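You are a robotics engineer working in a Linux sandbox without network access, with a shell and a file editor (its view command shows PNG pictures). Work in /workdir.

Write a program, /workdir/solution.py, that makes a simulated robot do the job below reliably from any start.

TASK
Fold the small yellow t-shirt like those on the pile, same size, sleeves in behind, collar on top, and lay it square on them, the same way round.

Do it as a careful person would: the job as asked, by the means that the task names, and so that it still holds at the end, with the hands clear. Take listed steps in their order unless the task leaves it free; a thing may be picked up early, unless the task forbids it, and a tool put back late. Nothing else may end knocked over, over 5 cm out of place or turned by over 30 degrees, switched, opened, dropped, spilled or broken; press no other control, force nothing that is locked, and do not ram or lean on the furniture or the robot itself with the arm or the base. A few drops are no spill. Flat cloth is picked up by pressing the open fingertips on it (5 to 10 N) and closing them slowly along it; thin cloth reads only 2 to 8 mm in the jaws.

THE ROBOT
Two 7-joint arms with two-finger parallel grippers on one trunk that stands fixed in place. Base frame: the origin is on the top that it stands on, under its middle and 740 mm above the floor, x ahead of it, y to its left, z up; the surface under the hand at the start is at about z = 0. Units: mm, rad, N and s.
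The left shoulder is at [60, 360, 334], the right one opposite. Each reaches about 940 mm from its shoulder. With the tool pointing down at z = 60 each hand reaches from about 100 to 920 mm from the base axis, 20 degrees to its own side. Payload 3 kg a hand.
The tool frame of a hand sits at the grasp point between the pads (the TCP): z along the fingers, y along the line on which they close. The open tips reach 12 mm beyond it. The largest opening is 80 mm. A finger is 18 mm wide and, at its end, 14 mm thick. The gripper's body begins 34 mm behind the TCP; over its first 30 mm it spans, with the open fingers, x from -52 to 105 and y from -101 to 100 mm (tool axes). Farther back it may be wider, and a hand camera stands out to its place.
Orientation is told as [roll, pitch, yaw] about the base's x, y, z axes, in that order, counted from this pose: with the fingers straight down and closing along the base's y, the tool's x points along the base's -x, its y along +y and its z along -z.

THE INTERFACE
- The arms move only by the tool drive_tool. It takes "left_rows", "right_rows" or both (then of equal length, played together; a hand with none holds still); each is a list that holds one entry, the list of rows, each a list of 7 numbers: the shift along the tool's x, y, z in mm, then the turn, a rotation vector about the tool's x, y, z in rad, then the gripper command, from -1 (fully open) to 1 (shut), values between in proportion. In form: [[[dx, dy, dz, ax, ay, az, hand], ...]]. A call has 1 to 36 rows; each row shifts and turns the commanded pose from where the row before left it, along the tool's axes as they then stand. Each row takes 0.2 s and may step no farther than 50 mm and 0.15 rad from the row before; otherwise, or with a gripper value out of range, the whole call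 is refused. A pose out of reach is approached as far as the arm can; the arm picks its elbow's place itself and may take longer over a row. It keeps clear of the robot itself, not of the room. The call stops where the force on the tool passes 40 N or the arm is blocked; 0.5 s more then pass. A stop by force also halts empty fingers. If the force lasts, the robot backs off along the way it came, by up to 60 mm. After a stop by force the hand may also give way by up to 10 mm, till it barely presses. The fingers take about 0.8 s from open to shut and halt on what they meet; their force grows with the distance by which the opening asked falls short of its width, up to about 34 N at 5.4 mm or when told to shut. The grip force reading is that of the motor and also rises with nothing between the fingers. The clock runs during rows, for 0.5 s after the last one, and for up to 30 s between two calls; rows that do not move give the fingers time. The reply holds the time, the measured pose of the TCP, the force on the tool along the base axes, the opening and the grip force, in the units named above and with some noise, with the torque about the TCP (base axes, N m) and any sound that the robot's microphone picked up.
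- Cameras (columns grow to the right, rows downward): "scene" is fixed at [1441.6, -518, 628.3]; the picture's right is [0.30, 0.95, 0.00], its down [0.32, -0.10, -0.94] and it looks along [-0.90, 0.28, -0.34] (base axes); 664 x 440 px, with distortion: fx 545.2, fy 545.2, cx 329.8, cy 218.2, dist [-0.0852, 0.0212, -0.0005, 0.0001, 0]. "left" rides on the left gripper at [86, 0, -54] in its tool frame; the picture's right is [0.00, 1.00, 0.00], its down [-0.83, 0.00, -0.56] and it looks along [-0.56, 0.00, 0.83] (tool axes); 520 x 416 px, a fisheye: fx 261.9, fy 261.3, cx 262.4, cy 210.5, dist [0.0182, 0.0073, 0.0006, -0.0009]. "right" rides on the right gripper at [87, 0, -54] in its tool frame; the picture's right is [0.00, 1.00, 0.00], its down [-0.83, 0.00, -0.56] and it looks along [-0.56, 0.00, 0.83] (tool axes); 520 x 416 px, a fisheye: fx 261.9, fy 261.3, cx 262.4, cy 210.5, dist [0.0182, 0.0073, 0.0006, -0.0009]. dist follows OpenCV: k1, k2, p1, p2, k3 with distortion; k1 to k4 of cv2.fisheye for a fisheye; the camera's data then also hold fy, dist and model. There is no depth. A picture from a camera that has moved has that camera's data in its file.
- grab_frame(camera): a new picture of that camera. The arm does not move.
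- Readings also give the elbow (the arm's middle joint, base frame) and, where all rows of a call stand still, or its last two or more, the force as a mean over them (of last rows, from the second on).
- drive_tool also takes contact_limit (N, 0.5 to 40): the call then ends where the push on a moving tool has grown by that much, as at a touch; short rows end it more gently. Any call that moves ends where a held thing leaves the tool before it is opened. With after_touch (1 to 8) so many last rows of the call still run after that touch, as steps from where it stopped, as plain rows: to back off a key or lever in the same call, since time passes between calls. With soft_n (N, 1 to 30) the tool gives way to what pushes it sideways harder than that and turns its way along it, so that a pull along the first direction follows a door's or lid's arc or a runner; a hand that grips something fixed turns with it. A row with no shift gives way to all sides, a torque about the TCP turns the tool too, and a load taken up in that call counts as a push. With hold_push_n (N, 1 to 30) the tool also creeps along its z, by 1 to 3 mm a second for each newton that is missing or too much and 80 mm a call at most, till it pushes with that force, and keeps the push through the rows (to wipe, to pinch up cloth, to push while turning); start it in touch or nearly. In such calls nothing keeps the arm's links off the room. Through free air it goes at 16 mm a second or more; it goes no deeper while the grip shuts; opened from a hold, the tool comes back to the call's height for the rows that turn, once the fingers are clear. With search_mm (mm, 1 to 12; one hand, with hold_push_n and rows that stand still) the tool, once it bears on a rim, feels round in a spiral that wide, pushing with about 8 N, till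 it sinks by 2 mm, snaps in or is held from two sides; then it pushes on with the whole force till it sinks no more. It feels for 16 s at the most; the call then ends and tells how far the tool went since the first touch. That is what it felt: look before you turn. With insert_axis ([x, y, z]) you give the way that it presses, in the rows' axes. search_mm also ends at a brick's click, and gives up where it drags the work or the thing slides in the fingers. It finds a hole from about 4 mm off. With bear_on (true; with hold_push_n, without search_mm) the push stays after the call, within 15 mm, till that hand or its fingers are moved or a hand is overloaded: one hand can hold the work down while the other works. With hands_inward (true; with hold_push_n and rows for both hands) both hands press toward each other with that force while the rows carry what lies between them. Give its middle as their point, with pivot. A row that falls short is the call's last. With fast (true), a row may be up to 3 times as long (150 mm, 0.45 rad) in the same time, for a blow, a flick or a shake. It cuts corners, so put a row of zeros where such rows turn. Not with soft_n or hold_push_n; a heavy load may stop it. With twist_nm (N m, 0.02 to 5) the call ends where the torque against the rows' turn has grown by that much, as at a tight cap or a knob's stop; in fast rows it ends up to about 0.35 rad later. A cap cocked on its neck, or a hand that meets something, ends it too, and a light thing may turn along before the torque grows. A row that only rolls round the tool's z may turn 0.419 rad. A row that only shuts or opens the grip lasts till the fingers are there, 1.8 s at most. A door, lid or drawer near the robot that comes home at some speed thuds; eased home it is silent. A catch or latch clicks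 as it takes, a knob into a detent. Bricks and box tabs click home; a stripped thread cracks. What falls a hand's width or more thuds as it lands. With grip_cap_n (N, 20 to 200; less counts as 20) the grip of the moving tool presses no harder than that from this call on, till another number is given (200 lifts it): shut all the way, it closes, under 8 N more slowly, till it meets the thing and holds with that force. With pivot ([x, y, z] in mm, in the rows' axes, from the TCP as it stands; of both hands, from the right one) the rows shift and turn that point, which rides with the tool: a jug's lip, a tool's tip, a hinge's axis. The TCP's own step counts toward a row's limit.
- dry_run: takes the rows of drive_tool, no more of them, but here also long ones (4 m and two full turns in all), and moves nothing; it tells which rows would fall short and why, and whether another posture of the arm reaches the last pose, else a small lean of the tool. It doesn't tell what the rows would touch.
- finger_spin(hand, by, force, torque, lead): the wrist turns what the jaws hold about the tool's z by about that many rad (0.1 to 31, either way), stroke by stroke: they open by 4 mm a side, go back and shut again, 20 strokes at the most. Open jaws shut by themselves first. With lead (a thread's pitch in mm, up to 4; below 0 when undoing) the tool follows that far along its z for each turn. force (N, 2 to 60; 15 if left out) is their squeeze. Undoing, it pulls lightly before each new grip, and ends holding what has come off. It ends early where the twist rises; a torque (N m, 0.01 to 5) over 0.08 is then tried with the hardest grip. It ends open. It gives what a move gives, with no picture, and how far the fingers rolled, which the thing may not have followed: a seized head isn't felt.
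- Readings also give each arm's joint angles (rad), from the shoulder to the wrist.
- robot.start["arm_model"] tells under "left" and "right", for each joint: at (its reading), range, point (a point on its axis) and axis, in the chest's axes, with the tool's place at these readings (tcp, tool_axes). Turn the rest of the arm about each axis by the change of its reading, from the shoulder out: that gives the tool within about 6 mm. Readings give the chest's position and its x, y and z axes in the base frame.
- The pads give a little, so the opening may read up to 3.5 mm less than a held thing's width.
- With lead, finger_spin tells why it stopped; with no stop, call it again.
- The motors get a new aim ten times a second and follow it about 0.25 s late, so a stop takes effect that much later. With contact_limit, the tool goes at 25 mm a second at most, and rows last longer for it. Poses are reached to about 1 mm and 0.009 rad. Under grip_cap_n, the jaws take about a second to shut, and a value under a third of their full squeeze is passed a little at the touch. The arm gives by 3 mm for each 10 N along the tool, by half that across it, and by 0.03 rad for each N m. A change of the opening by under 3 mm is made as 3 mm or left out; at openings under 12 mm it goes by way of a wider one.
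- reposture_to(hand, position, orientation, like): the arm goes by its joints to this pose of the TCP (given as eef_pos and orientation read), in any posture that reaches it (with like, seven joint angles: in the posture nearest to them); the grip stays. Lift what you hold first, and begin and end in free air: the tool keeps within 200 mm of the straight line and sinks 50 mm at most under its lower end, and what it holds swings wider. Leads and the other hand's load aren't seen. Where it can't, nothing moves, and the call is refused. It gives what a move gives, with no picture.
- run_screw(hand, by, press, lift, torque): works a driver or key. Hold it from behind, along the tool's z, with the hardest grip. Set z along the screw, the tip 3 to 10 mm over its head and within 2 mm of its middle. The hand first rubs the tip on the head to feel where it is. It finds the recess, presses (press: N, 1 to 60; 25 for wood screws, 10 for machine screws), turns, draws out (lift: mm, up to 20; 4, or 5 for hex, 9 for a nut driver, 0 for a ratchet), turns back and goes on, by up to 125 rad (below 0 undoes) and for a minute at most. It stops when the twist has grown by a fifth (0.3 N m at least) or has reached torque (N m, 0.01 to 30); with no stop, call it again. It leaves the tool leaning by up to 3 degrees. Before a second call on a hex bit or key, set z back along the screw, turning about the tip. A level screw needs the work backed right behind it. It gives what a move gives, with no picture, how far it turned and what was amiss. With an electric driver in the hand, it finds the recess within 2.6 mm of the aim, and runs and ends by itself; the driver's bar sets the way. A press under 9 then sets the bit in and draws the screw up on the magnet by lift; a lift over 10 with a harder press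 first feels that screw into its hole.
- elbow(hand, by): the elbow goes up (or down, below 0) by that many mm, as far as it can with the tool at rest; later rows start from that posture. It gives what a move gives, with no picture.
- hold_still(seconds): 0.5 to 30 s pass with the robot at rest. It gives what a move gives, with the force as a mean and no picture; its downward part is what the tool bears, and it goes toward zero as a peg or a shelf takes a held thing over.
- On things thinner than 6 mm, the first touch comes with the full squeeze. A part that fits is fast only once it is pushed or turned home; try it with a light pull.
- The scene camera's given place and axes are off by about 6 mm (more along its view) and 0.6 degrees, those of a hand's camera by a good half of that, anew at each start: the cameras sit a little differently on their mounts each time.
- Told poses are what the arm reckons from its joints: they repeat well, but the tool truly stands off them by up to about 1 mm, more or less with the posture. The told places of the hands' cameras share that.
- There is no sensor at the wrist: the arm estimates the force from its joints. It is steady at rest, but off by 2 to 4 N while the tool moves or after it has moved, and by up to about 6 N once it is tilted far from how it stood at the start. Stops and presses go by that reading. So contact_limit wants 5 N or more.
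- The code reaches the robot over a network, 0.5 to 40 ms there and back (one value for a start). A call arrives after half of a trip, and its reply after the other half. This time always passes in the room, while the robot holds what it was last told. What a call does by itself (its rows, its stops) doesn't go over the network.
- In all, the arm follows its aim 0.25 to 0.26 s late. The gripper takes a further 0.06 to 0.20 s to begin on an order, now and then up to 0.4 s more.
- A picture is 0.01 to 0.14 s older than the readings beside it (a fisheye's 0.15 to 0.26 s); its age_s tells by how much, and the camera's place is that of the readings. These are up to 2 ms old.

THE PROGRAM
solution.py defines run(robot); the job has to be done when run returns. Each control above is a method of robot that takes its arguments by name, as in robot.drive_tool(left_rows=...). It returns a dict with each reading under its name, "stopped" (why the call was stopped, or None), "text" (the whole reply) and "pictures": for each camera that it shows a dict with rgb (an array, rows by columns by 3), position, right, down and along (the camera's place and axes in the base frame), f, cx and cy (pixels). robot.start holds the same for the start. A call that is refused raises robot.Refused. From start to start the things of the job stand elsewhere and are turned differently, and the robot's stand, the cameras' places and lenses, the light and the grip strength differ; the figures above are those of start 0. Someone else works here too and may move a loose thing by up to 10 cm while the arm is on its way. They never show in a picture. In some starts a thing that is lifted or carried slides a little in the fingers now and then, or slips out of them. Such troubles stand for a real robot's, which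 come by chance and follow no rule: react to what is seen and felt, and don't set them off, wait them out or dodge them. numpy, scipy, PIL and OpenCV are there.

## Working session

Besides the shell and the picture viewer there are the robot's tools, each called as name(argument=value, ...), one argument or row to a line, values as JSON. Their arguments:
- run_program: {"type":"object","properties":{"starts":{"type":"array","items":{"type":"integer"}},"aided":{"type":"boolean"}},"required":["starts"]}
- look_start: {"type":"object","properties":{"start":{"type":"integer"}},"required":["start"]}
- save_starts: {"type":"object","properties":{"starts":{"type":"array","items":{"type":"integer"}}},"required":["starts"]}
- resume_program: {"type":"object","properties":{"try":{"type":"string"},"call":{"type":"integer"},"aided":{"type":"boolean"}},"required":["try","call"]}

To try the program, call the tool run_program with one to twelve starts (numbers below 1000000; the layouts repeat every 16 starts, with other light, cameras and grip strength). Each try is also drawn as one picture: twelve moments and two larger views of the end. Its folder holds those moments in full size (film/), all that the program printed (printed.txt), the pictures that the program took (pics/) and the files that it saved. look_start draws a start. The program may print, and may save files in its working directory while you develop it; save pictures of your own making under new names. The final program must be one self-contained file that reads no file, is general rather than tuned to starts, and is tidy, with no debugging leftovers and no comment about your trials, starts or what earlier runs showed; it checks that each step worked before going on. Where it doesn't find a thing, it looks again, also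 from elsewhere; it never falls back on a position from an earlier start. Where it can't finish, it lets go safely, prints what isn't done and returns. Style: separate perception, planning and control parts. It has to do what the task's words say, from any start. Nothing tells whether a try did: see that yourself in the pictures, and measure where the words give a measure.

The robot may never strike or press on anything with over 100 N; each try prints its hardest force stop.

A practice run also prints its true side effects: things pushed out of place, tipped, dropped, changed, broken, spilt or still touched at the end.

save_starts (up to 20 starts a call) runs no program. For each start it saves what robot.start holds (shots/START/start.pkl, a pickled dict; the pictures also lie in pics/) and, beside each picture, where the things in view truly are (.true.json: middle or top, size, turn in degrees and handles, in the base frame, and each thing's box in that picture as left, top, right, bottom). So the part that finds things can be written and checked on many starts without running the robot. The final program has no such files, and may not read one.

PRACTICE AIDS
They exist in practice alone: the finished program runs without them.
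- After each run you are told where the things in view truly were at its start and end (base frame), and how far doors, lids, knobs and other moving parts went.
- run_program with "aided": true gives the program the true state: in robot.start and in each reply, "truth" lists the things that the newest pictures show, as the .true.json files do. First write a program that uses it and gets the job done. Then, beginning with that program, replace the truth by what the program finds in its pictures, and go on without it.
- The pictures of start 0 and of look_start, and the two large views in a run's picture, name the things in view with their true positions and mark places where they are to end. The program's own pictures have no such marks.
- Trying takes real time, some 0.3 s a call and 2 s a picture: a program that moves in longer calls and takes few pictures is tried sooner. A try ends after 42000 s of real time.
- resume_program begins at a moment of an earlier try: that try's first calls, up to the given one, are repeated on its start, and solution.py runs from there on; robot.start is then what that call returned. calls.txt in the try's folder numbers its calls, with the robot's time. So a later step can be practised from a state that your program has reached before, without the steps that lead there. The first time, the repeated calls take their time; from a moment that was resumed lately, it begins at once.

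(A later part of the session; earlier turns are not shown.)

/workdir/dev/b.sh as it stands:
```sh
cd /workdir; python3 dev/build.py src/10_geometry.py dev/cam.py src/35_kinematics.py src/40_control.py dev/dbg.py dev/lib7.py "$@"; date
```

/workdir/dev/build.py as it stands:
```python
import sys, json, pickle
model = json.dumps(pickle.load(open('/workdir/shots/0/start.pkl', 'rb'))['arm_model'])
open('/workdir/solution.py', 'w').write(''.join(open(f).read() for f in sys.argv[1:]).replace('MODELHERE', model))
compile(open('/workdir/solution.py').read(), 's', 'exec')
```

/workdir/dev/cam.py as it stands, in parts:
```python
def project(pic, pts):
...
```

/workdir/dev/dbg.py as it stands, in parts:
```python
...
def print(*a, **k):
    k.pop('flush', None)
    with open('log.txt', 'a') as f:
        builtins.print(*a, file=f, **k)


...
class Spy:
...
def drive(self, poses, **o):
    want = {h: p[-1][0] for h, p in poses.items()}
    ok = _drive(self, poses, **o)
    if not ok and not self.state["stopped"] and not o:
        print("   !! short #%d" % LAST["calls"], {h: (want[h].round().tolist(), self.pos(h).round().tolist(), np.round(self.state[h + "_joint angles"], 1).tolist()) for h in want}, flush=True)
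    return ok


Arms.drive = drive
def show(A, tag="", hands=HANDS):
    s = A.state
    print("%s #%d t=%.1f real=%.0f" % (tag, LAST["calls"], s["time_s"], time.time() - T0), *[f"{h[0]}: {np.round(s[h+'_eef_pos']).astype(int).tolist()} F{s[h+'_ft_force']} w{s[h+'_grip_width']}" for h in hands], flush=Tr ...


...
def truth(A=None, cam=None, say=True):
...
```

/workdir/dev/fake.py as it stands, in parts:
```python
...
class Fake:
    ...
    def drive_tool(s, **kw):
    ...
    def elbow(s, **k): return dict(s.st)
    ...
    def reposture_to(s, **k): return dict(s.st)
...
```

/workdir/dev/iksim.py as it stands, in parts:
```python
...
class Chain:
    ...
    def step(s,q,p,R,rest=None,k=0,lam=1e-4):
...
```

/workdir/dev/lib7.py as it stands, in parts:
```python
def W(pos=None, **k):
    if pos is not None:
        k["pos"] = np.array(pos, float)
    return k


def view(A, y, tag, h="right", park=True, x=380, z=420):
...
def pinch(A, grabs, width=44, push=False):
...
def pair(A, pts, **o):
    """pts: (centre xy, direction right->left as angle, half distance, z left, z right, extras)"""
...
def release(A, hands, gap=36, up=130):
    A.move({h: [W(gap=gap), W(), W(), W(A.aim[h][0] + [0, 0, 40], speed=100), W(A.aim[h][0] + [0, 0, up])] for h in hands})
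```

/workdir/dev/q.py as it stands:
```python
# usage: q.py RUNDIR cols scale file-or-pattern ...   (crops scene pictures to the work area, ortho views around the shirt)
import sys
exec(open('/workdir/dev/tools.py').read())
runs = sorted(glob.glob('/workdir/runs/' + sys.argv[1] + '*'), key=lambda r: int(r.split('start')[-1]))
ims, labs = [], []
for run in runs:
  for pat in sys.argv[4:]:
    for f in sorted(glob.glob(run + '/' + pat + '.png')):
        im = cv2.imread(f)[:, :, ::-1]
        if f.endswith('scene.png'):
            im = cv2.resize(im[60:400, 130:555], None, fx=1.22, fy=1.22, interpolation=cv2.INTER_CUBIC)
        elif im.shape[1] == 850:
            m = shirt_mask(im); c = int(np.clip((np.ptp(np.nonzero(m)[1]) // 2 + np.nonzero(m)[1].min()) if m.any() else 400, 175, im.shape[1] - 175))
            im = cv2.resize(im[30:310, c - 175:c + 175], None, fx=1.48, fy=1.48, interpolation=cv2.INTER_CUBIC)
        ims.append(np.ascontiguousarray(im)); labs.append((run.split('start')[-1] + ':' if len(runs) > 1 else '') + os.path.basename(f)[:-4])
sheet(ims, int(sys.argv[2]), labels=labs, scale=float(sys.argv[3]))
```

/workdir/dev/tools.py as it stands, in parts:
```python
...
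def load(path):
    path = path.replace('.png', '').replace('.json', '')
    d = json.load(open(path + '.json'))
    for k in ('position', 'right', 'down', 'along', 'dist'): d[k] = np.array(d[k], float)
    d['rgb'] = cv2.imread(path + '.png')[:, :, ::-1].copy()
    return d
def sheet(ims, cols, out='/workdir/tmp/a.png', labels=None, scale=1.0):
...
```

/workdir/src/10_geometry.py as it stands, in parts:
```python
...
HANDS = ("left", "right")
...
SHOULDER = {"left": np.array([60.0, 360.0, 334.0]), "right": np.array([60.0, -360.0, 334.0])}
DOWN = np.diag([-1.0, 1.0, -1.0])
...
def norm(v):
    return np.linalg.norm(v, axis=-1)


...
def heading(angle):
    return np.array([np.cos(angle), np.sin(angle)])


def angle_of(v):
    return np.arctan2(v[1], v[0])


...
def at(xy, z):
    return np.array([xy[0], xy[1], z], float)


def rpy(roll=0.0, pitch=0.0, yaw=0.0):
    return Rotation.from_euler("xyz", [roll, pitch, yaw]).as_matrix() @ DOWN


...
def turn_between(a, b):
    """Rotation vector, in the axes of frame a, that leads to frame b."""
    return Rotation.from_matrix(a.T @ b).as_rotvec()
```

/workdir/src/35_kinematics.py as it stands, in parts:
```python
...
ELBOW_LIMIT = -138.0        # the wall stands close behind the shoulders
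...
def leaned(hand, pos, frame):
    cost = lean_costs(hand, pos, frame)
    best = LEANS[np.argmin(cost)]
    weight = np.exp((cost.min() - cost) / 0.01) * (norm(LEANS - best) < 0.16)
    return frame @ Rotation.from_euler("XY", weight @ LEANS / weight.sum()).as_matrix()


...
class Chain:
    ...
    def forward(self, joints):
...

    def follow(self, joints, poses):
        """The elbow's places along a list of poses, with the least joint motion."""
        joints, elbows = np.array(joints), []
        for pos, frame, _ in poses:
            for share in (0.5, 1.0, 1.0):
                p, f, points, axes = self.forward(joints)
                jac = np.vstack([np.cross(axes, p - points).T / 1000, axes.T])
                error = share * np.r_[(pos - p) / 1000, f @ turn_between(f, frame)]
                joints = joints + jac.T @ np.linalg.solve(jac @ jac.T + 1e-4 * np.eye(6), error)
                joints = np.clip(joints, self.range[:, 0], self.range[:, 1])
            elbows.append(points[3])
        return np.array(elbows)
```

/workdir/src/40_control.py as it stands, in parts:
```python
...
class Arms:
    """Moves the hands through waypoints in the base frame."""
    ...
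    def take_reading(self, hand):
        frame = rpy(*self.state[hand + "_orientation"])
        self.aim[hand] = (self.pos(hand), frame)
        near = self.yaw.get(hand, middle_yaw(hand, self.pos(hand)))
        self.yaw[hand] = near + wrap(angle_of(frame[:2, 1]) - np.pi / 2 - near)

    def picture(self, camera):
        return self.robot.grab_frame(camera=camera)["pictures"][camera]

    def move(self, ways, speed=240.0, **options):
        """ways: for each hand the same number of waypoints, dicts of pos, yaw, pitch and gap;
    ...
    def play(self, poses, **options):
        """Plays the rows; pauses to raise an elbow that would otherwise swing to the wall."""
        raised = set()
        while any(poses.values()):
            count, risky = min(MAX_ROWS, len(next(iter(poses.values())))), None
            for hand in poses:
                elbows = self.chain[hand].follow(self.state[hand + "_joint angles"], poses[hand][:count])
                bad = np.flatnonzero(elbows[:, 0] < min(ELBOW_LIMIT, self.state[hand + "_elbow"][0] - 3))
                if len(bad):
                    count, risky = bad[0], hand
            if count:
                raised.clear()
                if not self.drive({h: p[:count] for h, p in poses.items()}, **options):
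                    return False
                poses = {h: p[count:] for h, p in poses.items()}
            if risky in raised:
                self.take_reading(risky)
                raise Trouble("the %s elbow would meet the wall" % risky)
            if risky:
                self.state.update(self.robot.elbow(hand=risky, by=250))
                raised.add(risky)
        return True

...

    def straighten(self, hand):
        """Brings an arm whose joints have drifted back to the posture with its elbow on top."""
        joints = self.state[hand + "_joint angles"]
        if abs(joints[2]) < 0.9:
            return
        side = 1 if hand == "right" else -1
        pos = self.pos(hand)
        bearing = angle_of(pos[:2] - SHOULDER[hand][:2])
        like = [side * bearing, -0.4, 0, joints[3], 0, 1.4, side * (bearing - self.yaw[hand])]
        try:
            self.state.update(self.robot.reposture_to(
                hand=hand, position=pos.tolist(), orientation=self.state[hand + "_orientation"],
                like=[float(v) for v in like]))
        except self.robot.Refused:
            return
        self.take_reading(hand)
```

View /workdir/tmp/a.png

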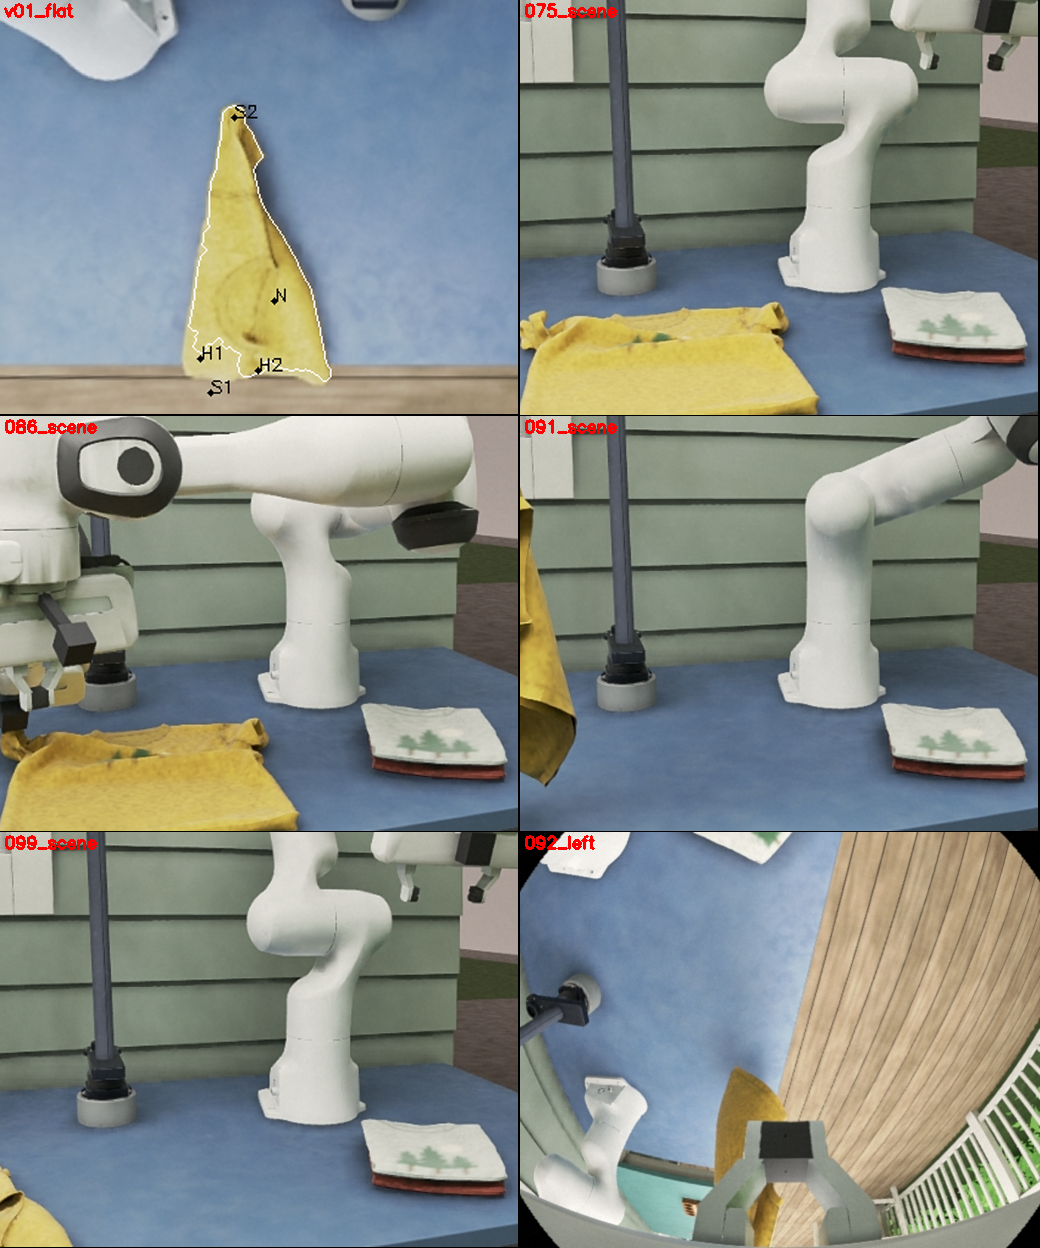

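```bash
cd /workdir; python3 - <<'EOF'
s=open('src/40_control.py').read()
i=s.index('    def straighten(self, hand):')
s=s[:i]+'''    def travel(self, hand, pos, yaw, pitch=0.0):
        """Goes through free air by the joints, into the posture with the elbow on top."""
        pos = np.asarray(pos, float)
        frame = leaned(hand, pos, rpy(0, pitch, yaw))
        like = self.chain[hand].upright(hand, pos, frame, yaw)
        angles = Rotation.from_matrix(frame @ DOWN).as_euler("xyz")
        try:
            self.state.update(self.robot.reposture_to(
                hand=hand, position=pos.tolist(), orientation=angles.tolist(), like=like.tolist()))
        except self.robot.Refused as refusal:
            print("   refused", hand, pos, refusal)
            return False
        self.yaw[hand], self.pitch[hand] = yaw, pitch
        self.take_reading(hand)
        self.yaw[hand] = yaw
        return norm(self.pos(hand) - pos) < 10

'''+s[i:]
open('src/40_control.py','w').write(s)
s=open('src/35_kinematics.py').read()
i=s.index('    def follow(self')
s=s[:i]+'''    def step(self, joints, pos, frame, shares=(0.5, 1.0, 1.0), held=()):
        """Joint angles for a pose near by, with the least joint motion."""
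        for share in shares:
            p, f, points, axes = self.forward(joints)
            jac = np.vstack([np.cross(axes, p - points).T / 1000, axes.T])
            jac[:, held] = 0
            error = share * np.r_[(pos - p) / 1000, f @ turn_between(f, frame)]
            joints = joints + jac.T @ np.linalg.solve(jac @ jac.T + 1e-4 * np.eye(6), error)
            joints = np.clip(joints, self.range[:, 0], self.range[:, 1])
        return joints

    def upright(self, hand, pos, frame, yaw):
        """Joint angles for a pose, with the elbow in the upright plane through the shoulder."""
        side = 1 if hand == "right" else -1
        bearing = angle_of((pos - 200 * frame[:, 2] - SHOULDER[hand])[:2])
        seed = np.array([side * bearing, -0.1, 0, 2.1, 0, 1.2, side * (bearing - yaw)])
        return self.step(seed, pos, frame, shares=[0.2] * 6 + [0.5] * 6 + [1.0] * 3, held=[2])

    def follow(self, joints, poses):
        """Joint angles and elbow places along a list of poses."""
        joints, track, elbows = np.array(joints), [], []
        for pos, frame, _ in poses:
            joints = self.step(joints, pos, frame)
            track.append(joints)
            elbows.append(self.forward(joints)[2][3])
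        return np.array(track), np.array(elbows)
'''
open('src/35_kinematics.py','w').write(s)
s=open('src/40_control.py').read()
s=s.replace('''                elbows = self.chain[hand].follow(self.state[hand + "_joint angles"], poses[hand][:count])
                bad = np.flatnonzero(elbows[:, 0] < min(ELBOW_LIMIT, self.state[hand + "_elbow"][0] - 3))
                if len(bad):
                    count, risky = bad[0], hand
''','''                if not count:
                    break
                track, elbows = self.chain[hand].follow(self.state[hand + "_joint angles"], poses[hand][:count])
                bad = np.flatnonzero(elbows[:, 0] < min(ELBOW_LIMIT, self.state[hand + "_elbow"][0] - 3))
                if len(bad):
                    count, risky = bad[0], hand
''')
open('src/40_control.py','w').write(s)
s=open('dev/dbg.py').read()
s=s.replace('''for h in want}, flush=True)
    return ok''','''for h in want}, flush=True)
        print("      ", [l for l in self.state["text"].split("\\n") if not l.startswith(("left_", "right_", "chest", "time_s"))])
    return ok''')
open('dev/dbg.py','w').write(s)
EOF
cat > dev/e10.py <<'EOF'


def run(robot):
    A = Arms(Spy(robot))
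    R = A.robot
    J = lambda tag: print(tag, A.state["time_s"], *[(h, A.pos(h).round().tolist(), np.round(A.state[h + "_joint angles"], 2).tolist()) for h in HANDS])
    print(A.chain["left"].range.tolist())
    A.travel("left", (420, 200, 300), 0); J("travel")
    for i in range(2):
        A.state.update(R.drive_tool(left_rows=[[[0, 0, 0, 0, 0, 0.4, -1]] * 3])); J("roll")
    A.take_reading("left")
    A.travel("left", (420, 200, 300), 0); J("travel")
    for i in range(2):
        A.state.update(R.drive_tool(left_rows=[[[0, 0, 0.2, 0, 0, 0.12, -1]] * 10])); J("mixed")
    A.take_reading("left")
    A.state.update(R.elbow(hand="left", by=250)); J("elbow"); print(A.state["text"][:300])
    # straddling lay
    A.travel("left", (560, -150, 480), -1.57); J("t")
    A.travel("right", (560, -480, 400), 1.57); J("t")
    def go(l, r):
        ok = A.move({"left": [W(l)], "right": [W(r)]}); J("move %s" % ok)
    go((300, -150, 260), (320, -480, 180))
    go((220, -150, 170), (240, -480, 110))
    go((180, -150, 160), (200, -480, 90))
    go((150, -150, 160), (170, -480, 90))
    go((120, -150, 160), (150, -480, 90))
    go((330, -150, 160), (330, -480, 160))
    d = R.dry_run(left_rows=[[[0, 0, -100, 0, 0, 0, -1], [-300, 0, 0, 0, 0, 0, -1]]]); print({k: v for k, v in d.items() if k != "pictures"})
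    d = R.dry_run(left_rows=[[[0, 0, -100, 0, 0, 0, -1]]], right_rows=[[[0, 0, -100, 0, 0, 0, -1]]]); print({k: v for k, v in d.items() if k != "pictures"})
    A.travel("left", (560, 165, 480), -1.57); J("t")
    A.travel("right", (560, -165, 400), 1.57); J("t")
    go((300, 165, 260), (320, -165, 180))
    go((220, 165, 170), (240, -165, 110))
    go((180, 165, 160), (200, -165, 90))
    go((150, 165, 160), (170, -165, 90))
    go((110, 165, 160), (140, -165, 90))
    go((400, 165, 200), (400, -165, 200))
    for s in (100, 80, 70, 60, 50):
        go((400, s, 200), (400, -s, 200))
EOF
bash dev/b.sh dev/e10.py; python3 dev/fake.py 15 2>&1 | tail -3
```

```text
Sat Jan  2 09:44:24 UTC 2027
    assert norm(r[:3]) <= 50 * (3 if kw.get('fast') else 1) and norm(r[3:6]) <= .15 * (3 if kw.get('fast') else 1)
           ^^^^^^^^^^^^^^^^^^^^^^^^^^^^^^^^^^^^^^^^^^^^^^^^^^^^^^^^^^^^^^^^^^^^^^^^^^^^^^^^^^^^^^^^^^^^^^^^^^^^^^^
AssertionError
```

run_program(
  starts=[15],
  aided=true,
)

```text
start 15: the program ran to its end; ended at 48 s after 30 calls; force stops 0; side effects: none; picture: runs/012_start15/film.png
truly, at the start (base frame, mm): small yellow t-shirt middle [297.0, 238.0, 22.0], its own corners (two of the hem, then the upper outer ends) [[352.0, 239.0, 3.0], [291.0, 234.0, 2.0], [291.0, 308.0, 1.0], [291.0, 115.0, 2.0]], the middle of its top edge [241.0, 224.0, 2.0], 22% lying open; folded white t-shirt middle [238.0, 542.0, 31.0], turned 98.0 degrees; folded red t-shirt middle [224.0, 543.0, 10.0], turned 95.0 degrees
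truly, at the end (base frame, mm): small yellow t-shirt middle [297.0, 238.0, 22.0], its own corners (two of the hem, then the upper outer ends) [[352.0, 239.0, 3.0], [291.0, 234.0, 2.0], [291.0, 308.0, 1.0], [291.0, 115.0, 2.0]], the middle of its top edge [241.0, 224.0, 2.0], 22% lying open
```

```bash
cd /workdir; cat runs/012_start15/log.txt
```

```text
[[-2.86234, 2.86234], [-1.72788, 1.72788], [-2.86234, 2.86234], [0.10472, 3.03687], [-2.86234, 2.86234], [-0.57596, 3.12414], [-3.64774, 2.07694]]
   ~ reposture_to left t 2.0 [0.4, -0.4, 0.0, 2.6, -0.0, 1.0, 0.4]
travel 2.0 ('left', [420.0, 200.0, 300.0], [0.42, -0.43, 0.0, 2.6, -0.0, 0.97, 0.42]) ('right', [602.0, 30.0, 362.0], [0.56, 0.36, 0.08, 1.51, -0.03, 1.28, 0.64])
roll 3.2 ('left', [420.0, 200.0, 300.0], [0.61, -0.44, -0.18, 2.6, -0.1, 0.97, -0.71]) ('right', [602.0, 30.0, 362.0], [0.56, 0.36, 0.08, 1.51, -0.03, 1.28, 0.64])
roll 4.3 ('left', [420.0, 200.0, 300.0], [0.83, -0.47, -0.4, 2.6, -0.22, 0.99, -1.82]) ('right', [602.0, 30.0, 362.0], [0.56, 0.36, 0.08, 1.51, -0.03, 1.28, 0.64])
   ~ reposture_to left t 8.0 [0.4, -0.4, 0.0, 2.6, 0.0, 1.0, 0.4]
travel 8.0 ('left', [420.0, 200.0, 300.0], [0.41, -0.44, 0.01, 2.6, 0.0, 0.97, 0.42]) ('right', [602.0, 30.0, 362.0], [0.56, 0.36, 0.08, 1.51, -0.03, 1.28, 0.64])
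mixed 10.6 ('left', [420.0, 200.0, 298.0], [0.6, -0.44, -0.18, 2.61, -0.09, 0.97, -0.71]) ('right', [602.0, 30.0, 362.0], [0.56, 0.36, 0.08, 1.51, -0.03, 1.28, 0.64])
mixed 13.1 ('left', [420.0, 200.0, 296.0], [0.83, -0.46, -0.4, 2.61, -0.21, 0.98, -1.82]) ('right', [602.0, 30.0, 362.0], [0.56, 0.36, 0.08, 1.51, -0.03, 1.28, 0.64])
   ~ elbow left t 14.3 [0.5, -0.4, -0.1, 2.6, -0.0, 1.0, -1.9]
elbow 14.3 ('left', [420.0, 200.0, 296.0], [0.5, -0.43, -0.08, 2.61, -0.04, 0.96, -1.95]) ('right', [602.0, 30.0, 362.0], [0.56, 0.36, 0.08, 1.51, -0.03, 1.28, 0.64])
time_s: 14.3
left_eef_pos: [419.8, 200.0, 296.1]
left_orientation: [0.0, 0.0, -2.398]
left_ft_force: [0.9, 2.0, 0.5]
left_torque: [-0.21, 0.06, 0.02]
left_grip_width: 80.1
left_grasp_force: 0.1
left_joint angles: [0.497, -0.428, -0.077, 2.609, -0.04, 0.962, -1.948]
left_elbow: [13.0, 393.1, 655.9]
l
   refused left [ 560. -150.  480.] it found no way there; nothing moved
t 14.3 ('left', [420.0, 200.0, 296.0], [0.5, -0.43, -0.08, 2.61, -0.04, 0.96, -1.95]) ('right', [602.0, 30.0, 362.0], [0.56, 0.36, 0.08, 1.51, -0.03, 1.28, 0.64])
   ~ reposture_to right t 18.4 [-0.2, -0.1, -0.0, 2.1, -0.0, 1.2, -1.8]
t 18.4 ('left', [420.0, 200.0, 296.0], [0.5, -0.43, -0.08, 2.61, -0.04, 0.96, -1.95]) ('right', [560.0, -480.0, 400.0], [-0.2, -0.14, -0.04, 2.06, -0.0, 1.23, -1.8])
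move True 21.3 ('left', [301.0, -150.0, 261.0], [0.79, 0.13, 0.35, 2.1, -0.06, 0.92, -1.23]) ('right', [320.0, -480.0, 180.0], [-0.3, -0.32, -0.14, 2.81, -0.06, 1.02, -1.93])
move True 24.1 ('left', [221.0, -149.0, 170.0], [0.87, 0.22, 0.39, 2.27, -0.13, 0.67, -1.04]) ('right', [242.0, -482.0, 110.0], [-0.42, -0.01, -0.44, 2.82, 0.4, 1.12, -2.66])
move True 24.9 ('left', [180.0, -149.0, 160.0], [0.92, 0.21, 0.42, 2.31, -0.15, 0.64, -0.95]) ('right', [201.0, -481.0, 90.0], [-0.47, 0.02, -0.49, 2.89, 0.37, 1.04, -2.78])
move True 25.6 ('left', [150.0, -150.0, 160.0], [0.95, 0.2, 0.44, 2.33, -0.15, 0.63, -0.9]) ('right', [171.0, -480.0, 89.0], [-0.52, -0.02, -0.54, 2.93, 0.27, 1.03, -2.77])
move True 26.4 ('left', [120.0, -150.0, 160.0], [0.98, 0.19, 0.47, 2.35, -0.15, 0.63, -0.84]) ('right', [151.0, -481.0, 89.0], [-0.56, -0.04, -0.57, 2.96, 0.19, 1.02, -2.75])
move True 28.9 ('left', [330.0, -150.0, 160.0], [0.74, 0.34, 0.35, 2.11, -0.17, 0.71, -1.2]) ('right', [330.0, -480.0, 160.0], [-0.26, -0.25, -0.17, 2.8, -0.05, 0.93, -1.92])
{'stopped': None, 'text': 'left hand would fall short: row 2 (row 2: the arm would meet the other arm; short by 125.0 mm and 0.0 rad; no clear posture reaches the last pose from here)', 'left hand would fall short': 'row 2 (row 2: the arm would meet the other arm; short by 125.0 mm and 0.0 rad; no clear posture reaches the last pose from here)', 'truth': [{'name': 'small yellow t-shirt', 'centre': [297.0, 238.0, 22.0], 'corners': [[301.0, 109.0, 5.0], [405.0, 210.0, 15.0], [331.0, 327.0, 16.0], [186.0, 251.0, 11.0]], 'top_z': 65.0, 'own_corners': [[352.0, 239.0, 3.0], [291.0, 234.0, 2.0], [291.0, 308.0, 1.0], [291.0, 115.0, 2.0]], 'lies_open': 0.22, 'neck': [241.0, 224.0, 2.0]}]}
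{'stopped': None, 'text': 'every row is in reach', 'every row is in reach': '', 'truth': [{'name': 'small yellow t-shirt', 'centre': [297.0, 238.0, 22.0], 'corners': [[301.0, 109.0, 5.0], [405.0, 210.0, 15.0], [331.0, 327.0, 16.0], [186.0, 251.0, 11.0]], 'top_z': 65.0, 'own_corners': [[352.0, 239.0, 3.0], [291.0, 234.0, 2.0], [291.0, 308.0, 1.0], [291.0, 115.0, 2.0]], 'lies_open': 0.22, 'neck': [241.0, 224.0, 2.0]}]}
   ~ reposture_to left t 30.9 [0.3, -0.1, 0.0, 1.8, 0.0, 1.4, -1.2]
t 30.9 ('left', [560.0, 166.0, 480.0], [0.33, -0.08, 0.04, 1.78, 0.0, 1.44, -1.2]) ('right', [331.0, -480.0, 160.0], [-0.26, -0.25, -0.17, 2.8, -0.05, 0.93, -1.92])
   ~ reposture_to right t 33.1 [0.3, -0.1, 0.1, 2.0, 0.0, 1.2, -1.2]
t 33.1 ('left', [560.0, 165.0, 480.0], [0.33, -0.08, 0.04, 1.78, 0.0, 1.44, -1.2]) ('right', [560.0, -165.0, 400.0], [0.31, -0.07, 0.06, 1.98, 0.0, 1.24, -1.2])
move True 35.5 ('left', [299.0, 164.0, 261.0], [0.51, -0.58, 0.18, 2.79, 0.1, 1.08, -0.98]) ('right', [320.0, -164.0, 180.0], [0.5, -0.3, 0.16, 2.8, 0.05, 0.85, -0.97])
move True 36.8 ('left', [219.0, 164.0, 171.0], [0.58, -0.3, 0.32, 2.81, 0.09, 1.14, -0.84]) ('right', [240.0, -164.0, 110.0], [0.57, -0.06, 0.39, 2.8, -0.27, 0.92, -0.42])
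move True 37.7 ('left', [180.0, 164.0, 161.0], [0.64, -0.26, 0.42, 2.82, 0.08, 1.2, -0.71]) ('right', [200.0, -164.0, 89.0], [0.64, 0.04, 0.46, 2.8, -0.35, 0.96, -0.18])
   !! short #22 {'left': ([150.0, 165.0, 160.0], [180.0, 164.0, 161.0], [0.6, -0.3, 0.4, 2.8, 0.1, 1.2, -0.7]), 'right': ([170.0, -165.0, 90.0], [170.0, -164.0, 90.0], [0.7, 0.0, 0.5, 2.8, -0.3, 1.0, -0.1])}
       ['left hand out of reach, approached as far as the arm can: row 1 (row 1: the arm would meet the other arm; short by 29.0 mm and 0.105 rad)', "left joints allow a turn about the tool's z of: [2.967, -2.967]", "right joints allow a turn about the tool's z of: [2.094, -3.491]"]
move False 38.5 ('left', [180.0, 164.0, 161.0], [0.64, -0.26, 0.42, 2.81, 0.08, 1.2, -0.7]) ('right', [170.0, -164.0, 90.0], [0.68, 0.04, 0.52, 2.81, -0.29, 1.01, -0.13])
   !! short #23 {'left': ([110.0, 165.0, 160.0], [171.0, 164.0, 161.0], [0.7, -0.3, 0.4, 2.8, 0.1, 1.2, -0.7]), 'right': ([140.0, -165.0, 90.0], [155.0, -164.0, 90.0], [0.7, 0.1, 0.5, 2.8, -0.3, 1.0, -0.1])}
       ['left hand out of reach, approached as far as the arm can: row 1 (row 1: the arm would meet the other arm; short by 26.0 mm and 0.105 rad)', "left joints allow a turn about the tool's z of: [1.396, -2.967]", "right joints allow a turn about the tool's z of: [2.094, -3.491]"]
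move False 39.3 ('left', [171.0, 164.0, 161.0], [0.66, -0.26, 0.44, 2.82, 0.08, 1.22, -0.67]) ('right', [155.0, -164.0, 90.0], [0.71, 0.05, 0.54, 2.81, -0.27, 1.03, -0.08])
move True 41.8 ('left', [400.0, 165.0, 201.0], [0.42, -0.25, 0.11, 2.72, 0.05, 0.66, -1.09]) ('right', [402.0, -165.0, 199.0], [0.42, -0.24, 0.11, 2.72, 0.04, 0.67, -1.08])
move True 42.9 ('left', [399.0, 99.0, 201.0], [0.47, -0.14, 0.19, 2.62, 0.05, 0.67, -0.95]) ('right', [401.0, -99.0, 200.0], [0.47, -0.13, 0.19, 2.6, 0.04, 0.68, -0.95])
move True 43.6 ('left', [400.0, 80.0, 201.0], [0.48, -0.11, 0.21, 2.57, 0.04, 0.67, -0.91]) ('right', [400.0, -79.0, 199.0], [0.48, -0.1, 0.21, 2.57, 0.03, 0.68, -0.91])
move True 44.4 ('left', [400.0, 70.0, 201.0], [0.48, -0.09, 0.22, 2.56, 0.04, 0.68, -0.89]) ('right', [401.0, -69.0, 199.0], [0.49, -0.08, 0.22, 2.54, 0.03, 0.68, -0.89])
move True 45.1 ('left', [400.0, 60.0, 202.0], [0.49, -0.07, 0.23, 2.53, 0.03, 0.68, -0.87]) ('right', [400.0, -59.0, 199.0], [0.5, -0.06, 0.23, 2.53, 0.02, 0.68, -0.86])
move True 47.5 ('left', [400.0, 52.0, 201.0], [1.69, -0.1, -0.96, 2.52, -0.12, 0.68, -0.75]) ('right', [401.0, -51.0, 199.0], [0.5, -0.05, 0.24, 2.51, 0.02, 0.68, -0.85])
```

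```bash
cd /workdir; cat > dev/e9.py <<'EOF'


def run(robot):
    A = Arms(Spy(robot))
    T = truth(A, "right")
    h1, s2 = T[0, :2], T[3, :2]
    gl, gr = h1 + [-16, 12], s2 + [6, -2]
    A.travel("right", at(gr, 150), 0.9)
    pinch(A, {"right": (gr, heading(0.9 + np.pi / 2))})
    A.travel("left", at(gl + [20, 60], 220), -np.pi)
    pinch(A, {"left": (gl, (0, 1))})
    print(A.yaw)
    d = norm(A.pos("left") - A.pos("right")) / 2
    c = (gl + gr) / 2
    A.move({"left": [W(at(gl + [0, 20], 100)), W((470, 60, 300), yaw=-2.3), W((450, d, 450), yaw=-1.57)],
            "right": [W(at(gr + [20, 0], 100)), W((300, -160, 360), yaw=1.3), W((450, -d, 530), yaw=1.57)]})
    A.state.update(A.robot.elbow(hand="left", by=250))
    show(A, "up"); truth(A, "scene")
    for i in range(4):
        d += 6
        pair(A, [((450, 0), np.pi / 2, d, 450, 530)])
        show(A, "stretch")
    truth(A, "scene"); A.picture("left")
    P = lambda x, z: {"left": W((x, d, z)), "right": W((x - (0 if z > 60 else 70), -d, z + (80 if z > 60 else 0)))}
    pts = [P(620, 430), P(620, 380), P(300, 70), P(230, 22)]
    A.move({h: [p[h] for p in pts] for h in HANDS}, speed=160)
    release(A, HANDS)
    m = view(A, 0, "flat", "right", z=500, x=360)
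    A.picture("scene")
    show(A)
EOF
bash dev/b.sh dev/e9.py
```

```text
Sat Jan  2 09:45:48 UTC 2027
```

resume_program(
  try="010_start13",
  call=56,
  aided=true,
)

```text
start 13: the program crashed; ended at 164 s after 22 calls; force stops 0; side effects: none; picture: runs/013_start13/film.png
truly, at the start (base frame, mm): small yellow t-shirt middle [274.0, 73.0, 22.0], its own corners (two of the hem, then the upper outer ends) [[327.0, 89.0, 3.0], [269.0, 68.0, 2.0], [250.0, 139.0, 1.0], [301.0, -47.0, 2.0]], the middle of its top edge [223.0, 45.0, 2.0], 22% lying open; folded white t-shirt middle [333.0, 419.0, 31.0], turned 66.0 degrees; folded red t-shirt middle [328.0, 425.0, 10.0], turned 64.0 degrees
truly, at the end (base frame, mm): small yellow t-shirt middle [335.0, 11.0, 7.0], its own corners (two of the hem, then the upper outer ends) [[538.0, -137.0, -16.0], [516.0, 138.0, 3.0], [274.0, 182.0, 1.0], [224.0, -197.0, 22.0]], the middle of its top edge [154.0, 24.0, 2.0], 82% lying open
Traceback (most recent call last):
  File "solution.py", line 584, in run
    m = view(A, 0, "flat", "right", z=500, x=360)
  File "solution.py", line 513, in view
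    A.move(ways)
    ~~~~~~^^^^^^
  File "solution.py", line 301, in move
    return self.play(self.subdivided(poses), **options)
           ~~~~~~~~~^^^^^^^^^^^^^^^^^^^^^^^^^^^^^^^^^^^
  File "solution.py", line 336, in play
    raise Trouble("the %s elbow would meet the wall" % risky)
<run_path>.Trouble: the right elbow would meet the wall
```

```bash
cd /workdir; cat runs/013_start13/log.txt; python3 dev/q.py 013 2 1 'v*' 'pics/*scene' 'pics/*left'
```

```text
   truth [[501, -155, 3], [496, 160, 1], [274, 182, 1], [195, -161, 4]] neck [155, 24, 2] open 0.73 top 55.0
   ~ reposture_to right t 121.9 [0.9, -0.2, 0.1, 2.8, 0.0, 1.1, 0.0]
touch #4 t=124.9 real=21 r: [201, -162, 15] F[-1.7, -0.7, 0.4] w44.0
shut #5 t=131.6 real=65 r: [201, -163, 15] F[-0.7, -1.2, 4.1] w4.3
   ~ reposture_to left t 135.6 [0.7, 0.4, 0.1, 1.9, -0.0, 0.9, -2.3]
touch #8 t=143.3 real=136 l: [486, -144, 16] F[-0.6, 1.3, 1.8] w44.0
shut #9 t=149.7 real=190 l: [486, -143, 16] F[-0.8, 1.9, 3.3] w3.1
{'left': np.float64(0.0019999999999997797), 'right': np.float64(0.9025119604230736)}
   !! short #10 {'left': ([450.0, 142.0, 450.0], [484.0, -122.0, 100.0], [1.5, 0.8, -0.7, 1.8, 0.6, 0.8, 0.5]), 'right': ([450.0, -142.0, 530.0], [214.0, -164.0, 73.0], [2.3, 0.2, -1.3, 2.8, 0.3, 0.8, -0.2])}
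       ['right hand out of reach, approached as far as the arm can: row 2 (row 2: the arm would meet the other arm; short by 29.0 mm and 0.0 rad)', "left joints allow a turn about the tool's z of: [2.443, -1.571]", "right joints allow a turn about the tool's z of: [2.793, -3.491]"]
   ~ elbow left t 153.8 [1.3, 0.7, -0.5, 1.8, 0.5, 0.8, 0.6]
up #11 t=153.8 real=221 l: [484, -122, 99] F[-2.1, 1.7, -0.7] w2.8 r: [214, -164, 73] F[-0.7, 0.3, -1.3] w3.1
   truth [[505, -134, 98], [515, 138, 3], [274, 182, 1], [213, -164, 59]] neck [155, 24, 2] open 0.75 top 108.0
   !! short #13 {'left': ([450.0, 148.0, 450.0], [481.0, -98.0, 131.0], [1.4, 0.6, -0.6, 1.9, 0.5, 0.8, 0.6]), 'right': ([450.0, -148.0, 530.0], [222.0, -163.0, 87.0], [2.4, 0.0, -1.5, 2.8, 0.1, 0.8, -0.1])}
       ['right hand out of reach, approached as far as the arm can: row 1 (row 1: the arm would meet the other arm; short by 31.0 mm and 0.087 rad)', "left joints allow a turn about the tool's z of: [0.0, -1.571]", "right joints allow a turn about the tool's z of: [2.793, -3.665]"]
stretch #13 t=154.8 real=228 l: [481, -98, 131] F[-0.9, 0.8, -0.3] w2.8 r: [222, -163, 87] F[-2.1, 0.7, -1.6] w3.1
   !! #14 stopped in row 1 (left hand): the arm was blocked (arm near the other arm); the commanded pose is now the measured one [481.3, -98.4, 131.1] [221.6, -163.3, 87.1]
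stretch #14 t=155.5 real=234 l: [481, -98, 131] F[-1.5, 0.7, 0.5] w2.8 r: [222, -163, 87] F[-2.3, 0.6, -0.3] w3.1
   !! #15 stopped in row 1 (left hand): the arm was blocked (arm near the other arm); the commanded pose is now the measured one [481.3, -98.5, 131.3] [221.6, -163.2, 87.1]
stretch #15 t=156.2 real=239 l: [481, -98, 131] F[-1.5, 0.8, 0.6] w2.8 r: [222, -163, 87] F[-2.3, 0.6, -0.4] w3.1
   !! #16 stopped in row 1 (left hand): the arm was blocked (arm near the other arm); the commanded pose is now the measured one [481.4, -98.5, 131.3] [221.6, -163.3, 87.1]
stretch #16 t=156.9 real=244 l: [481, -98, 131] F[-2.0, 1.0, 0.4] w2.8 r: [222, -163, 87] F[-1.6, 0.6, -0.8] w3.1
   truth [[503, -107, 130], [515, 138, 3], [274, 182, 1], [221, -163, 73]] neck [154, 24, 2] open 0.72 top 140.0
   !! short #19 {'left': ([288.0, 166.0, 62.0], [488.0, -84.0, 147.0], [1.4, 0.6, -0.7, 1.9, 0.5, 0.8, 0.6]), 'right': ([277.0, -166.0, 129.0], [224.0, -163.0, 90.0], [2.4, -0.1, -1.5, 2.8, -0.1, 0.9, 0.0])}
       ['right hand out of reach, approached as far as the arm can: row 1 (row 1: the arm would meet the other arm; short by 27.0 mm and 0.017 rad)', "left joints allow a turn about the tool's z of: [0.349, -1.745]", "right joints allow a turn about the tool's z of: [2.793, -0.873]", 'stops so far: 3']
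   !! short #20 {'left': ([488.0, -84.0, 277.0], [488.0, -85.0, 233.0], [1.5, 0.4, -0.8, 1.9, 0.4, 1.0, 0.7]), 'right': ([224.0, -163.0, 220.0], [223.0, -164.0, 148.0], [2.9, 0.6, -1.8, 2.8, 0.5, 1.2, -0.5])}
       ['right hand out of reach, approached as far as the arm can: row 6 (row 6: the arm would meet the other arm; short by 27.0 mm and 0.035 rad)', "left joints allow a turn about the tool's z of: [4.538, -1.571]", "right joints allow a turn about the tool's z of: [2.793, -3.142]", 'stops so far: 3']
   !! elbow right [-152.0, -217.8, 537.9]
   ~ elbow right t 163.7 [2.9, 1.0, -2.0, 2.7, 0.8, 1.4, -0.6]
```

View /workdir/tmp/a.png

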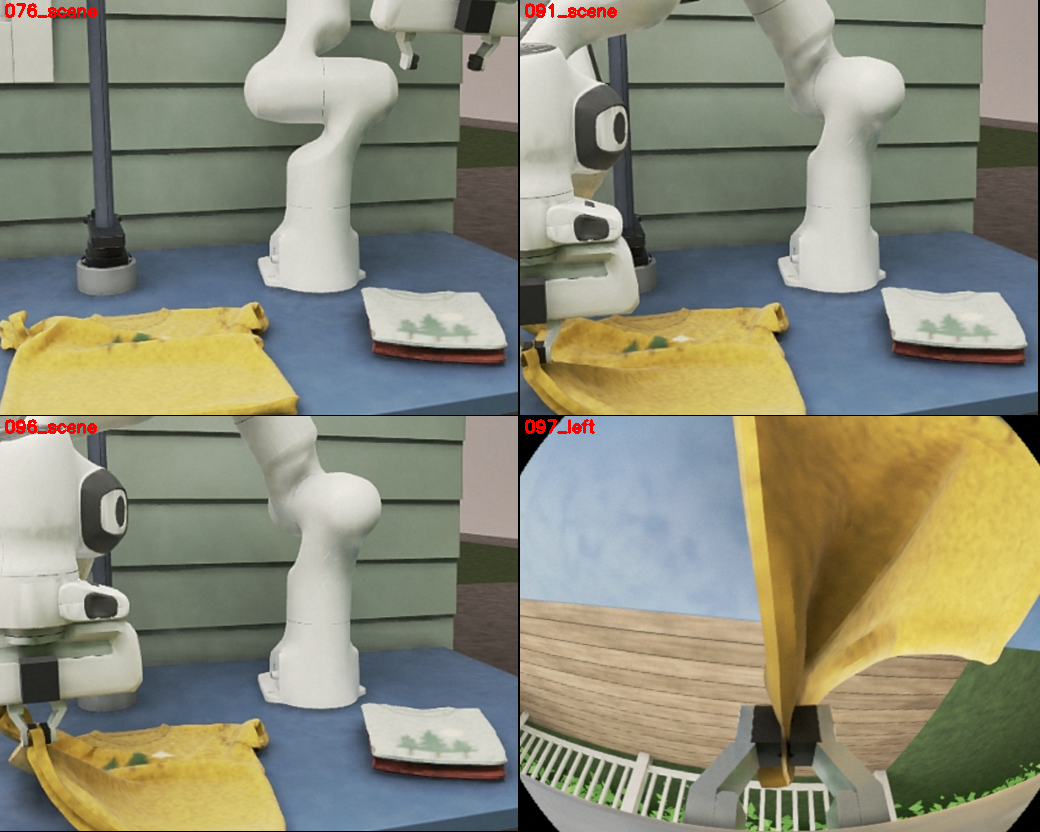

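```bash
cd /workdir; cat > tmp/t.py <<'EOF'
exec(open('/workdir/dev/tools.py').read())
ims=[]
for s in range(16):
    p=load(f'/workdir/shots/{s}/pics/000_scene')
    im=p['rgb'].copy()
    for x,c in ((450,(255,0,0)),):
        uv=project(p,[[x,0,0],[x,-560,0],[x,-560,500],[x,0,500]])
        cv2.polylines(im,[uv.astype(int)],True,c,2)
    print(s,p['position'].round(),round(p['f']),im.shape)
    ims.append(im)
sheet(ims,4,labels=list(range(16)),scale=0.45)
EOF
python3 tmp/t.py
```

```text
0 [1442. -518.  628.] 545 (440, 664, 3)
1 [1013.  398.  414.] 545 (440, 664, 3)
2 [ 284. -756.  445.] 545 (440, 664, 3)
3 [ 873. -842.  399.] 545 (440, 664, 3)
4 [1082.  -21.  419.] 545 (440, 664, 3)
5 [ 931. -525.  516.] 545 (440, 664, 3)
6 [934. 767. 361.] 545 (440, 664, 3)
7 [978. 174. 436.] 545 (440, 664, 3)
8 [1053.   -6.  313.] 545 (440, 664, 3)
9 [1111.  -75.  444.] 519 (440, 664, 3)
10 [1467. -170.  603.] 545 (440, 664, 3)
11 [ 813. -286.  469.] 545 (440, 664, 3)
12 [ 735. -694.  322.] 545 (440, 664, 3)
13 [1103.  -66.  356.] 545 (440, 664, 3)
14 [1075.   35.  529.] 545 (440, 664, 3)
15 [1106.  339.  509.] 545 (440, 664, 3)
```

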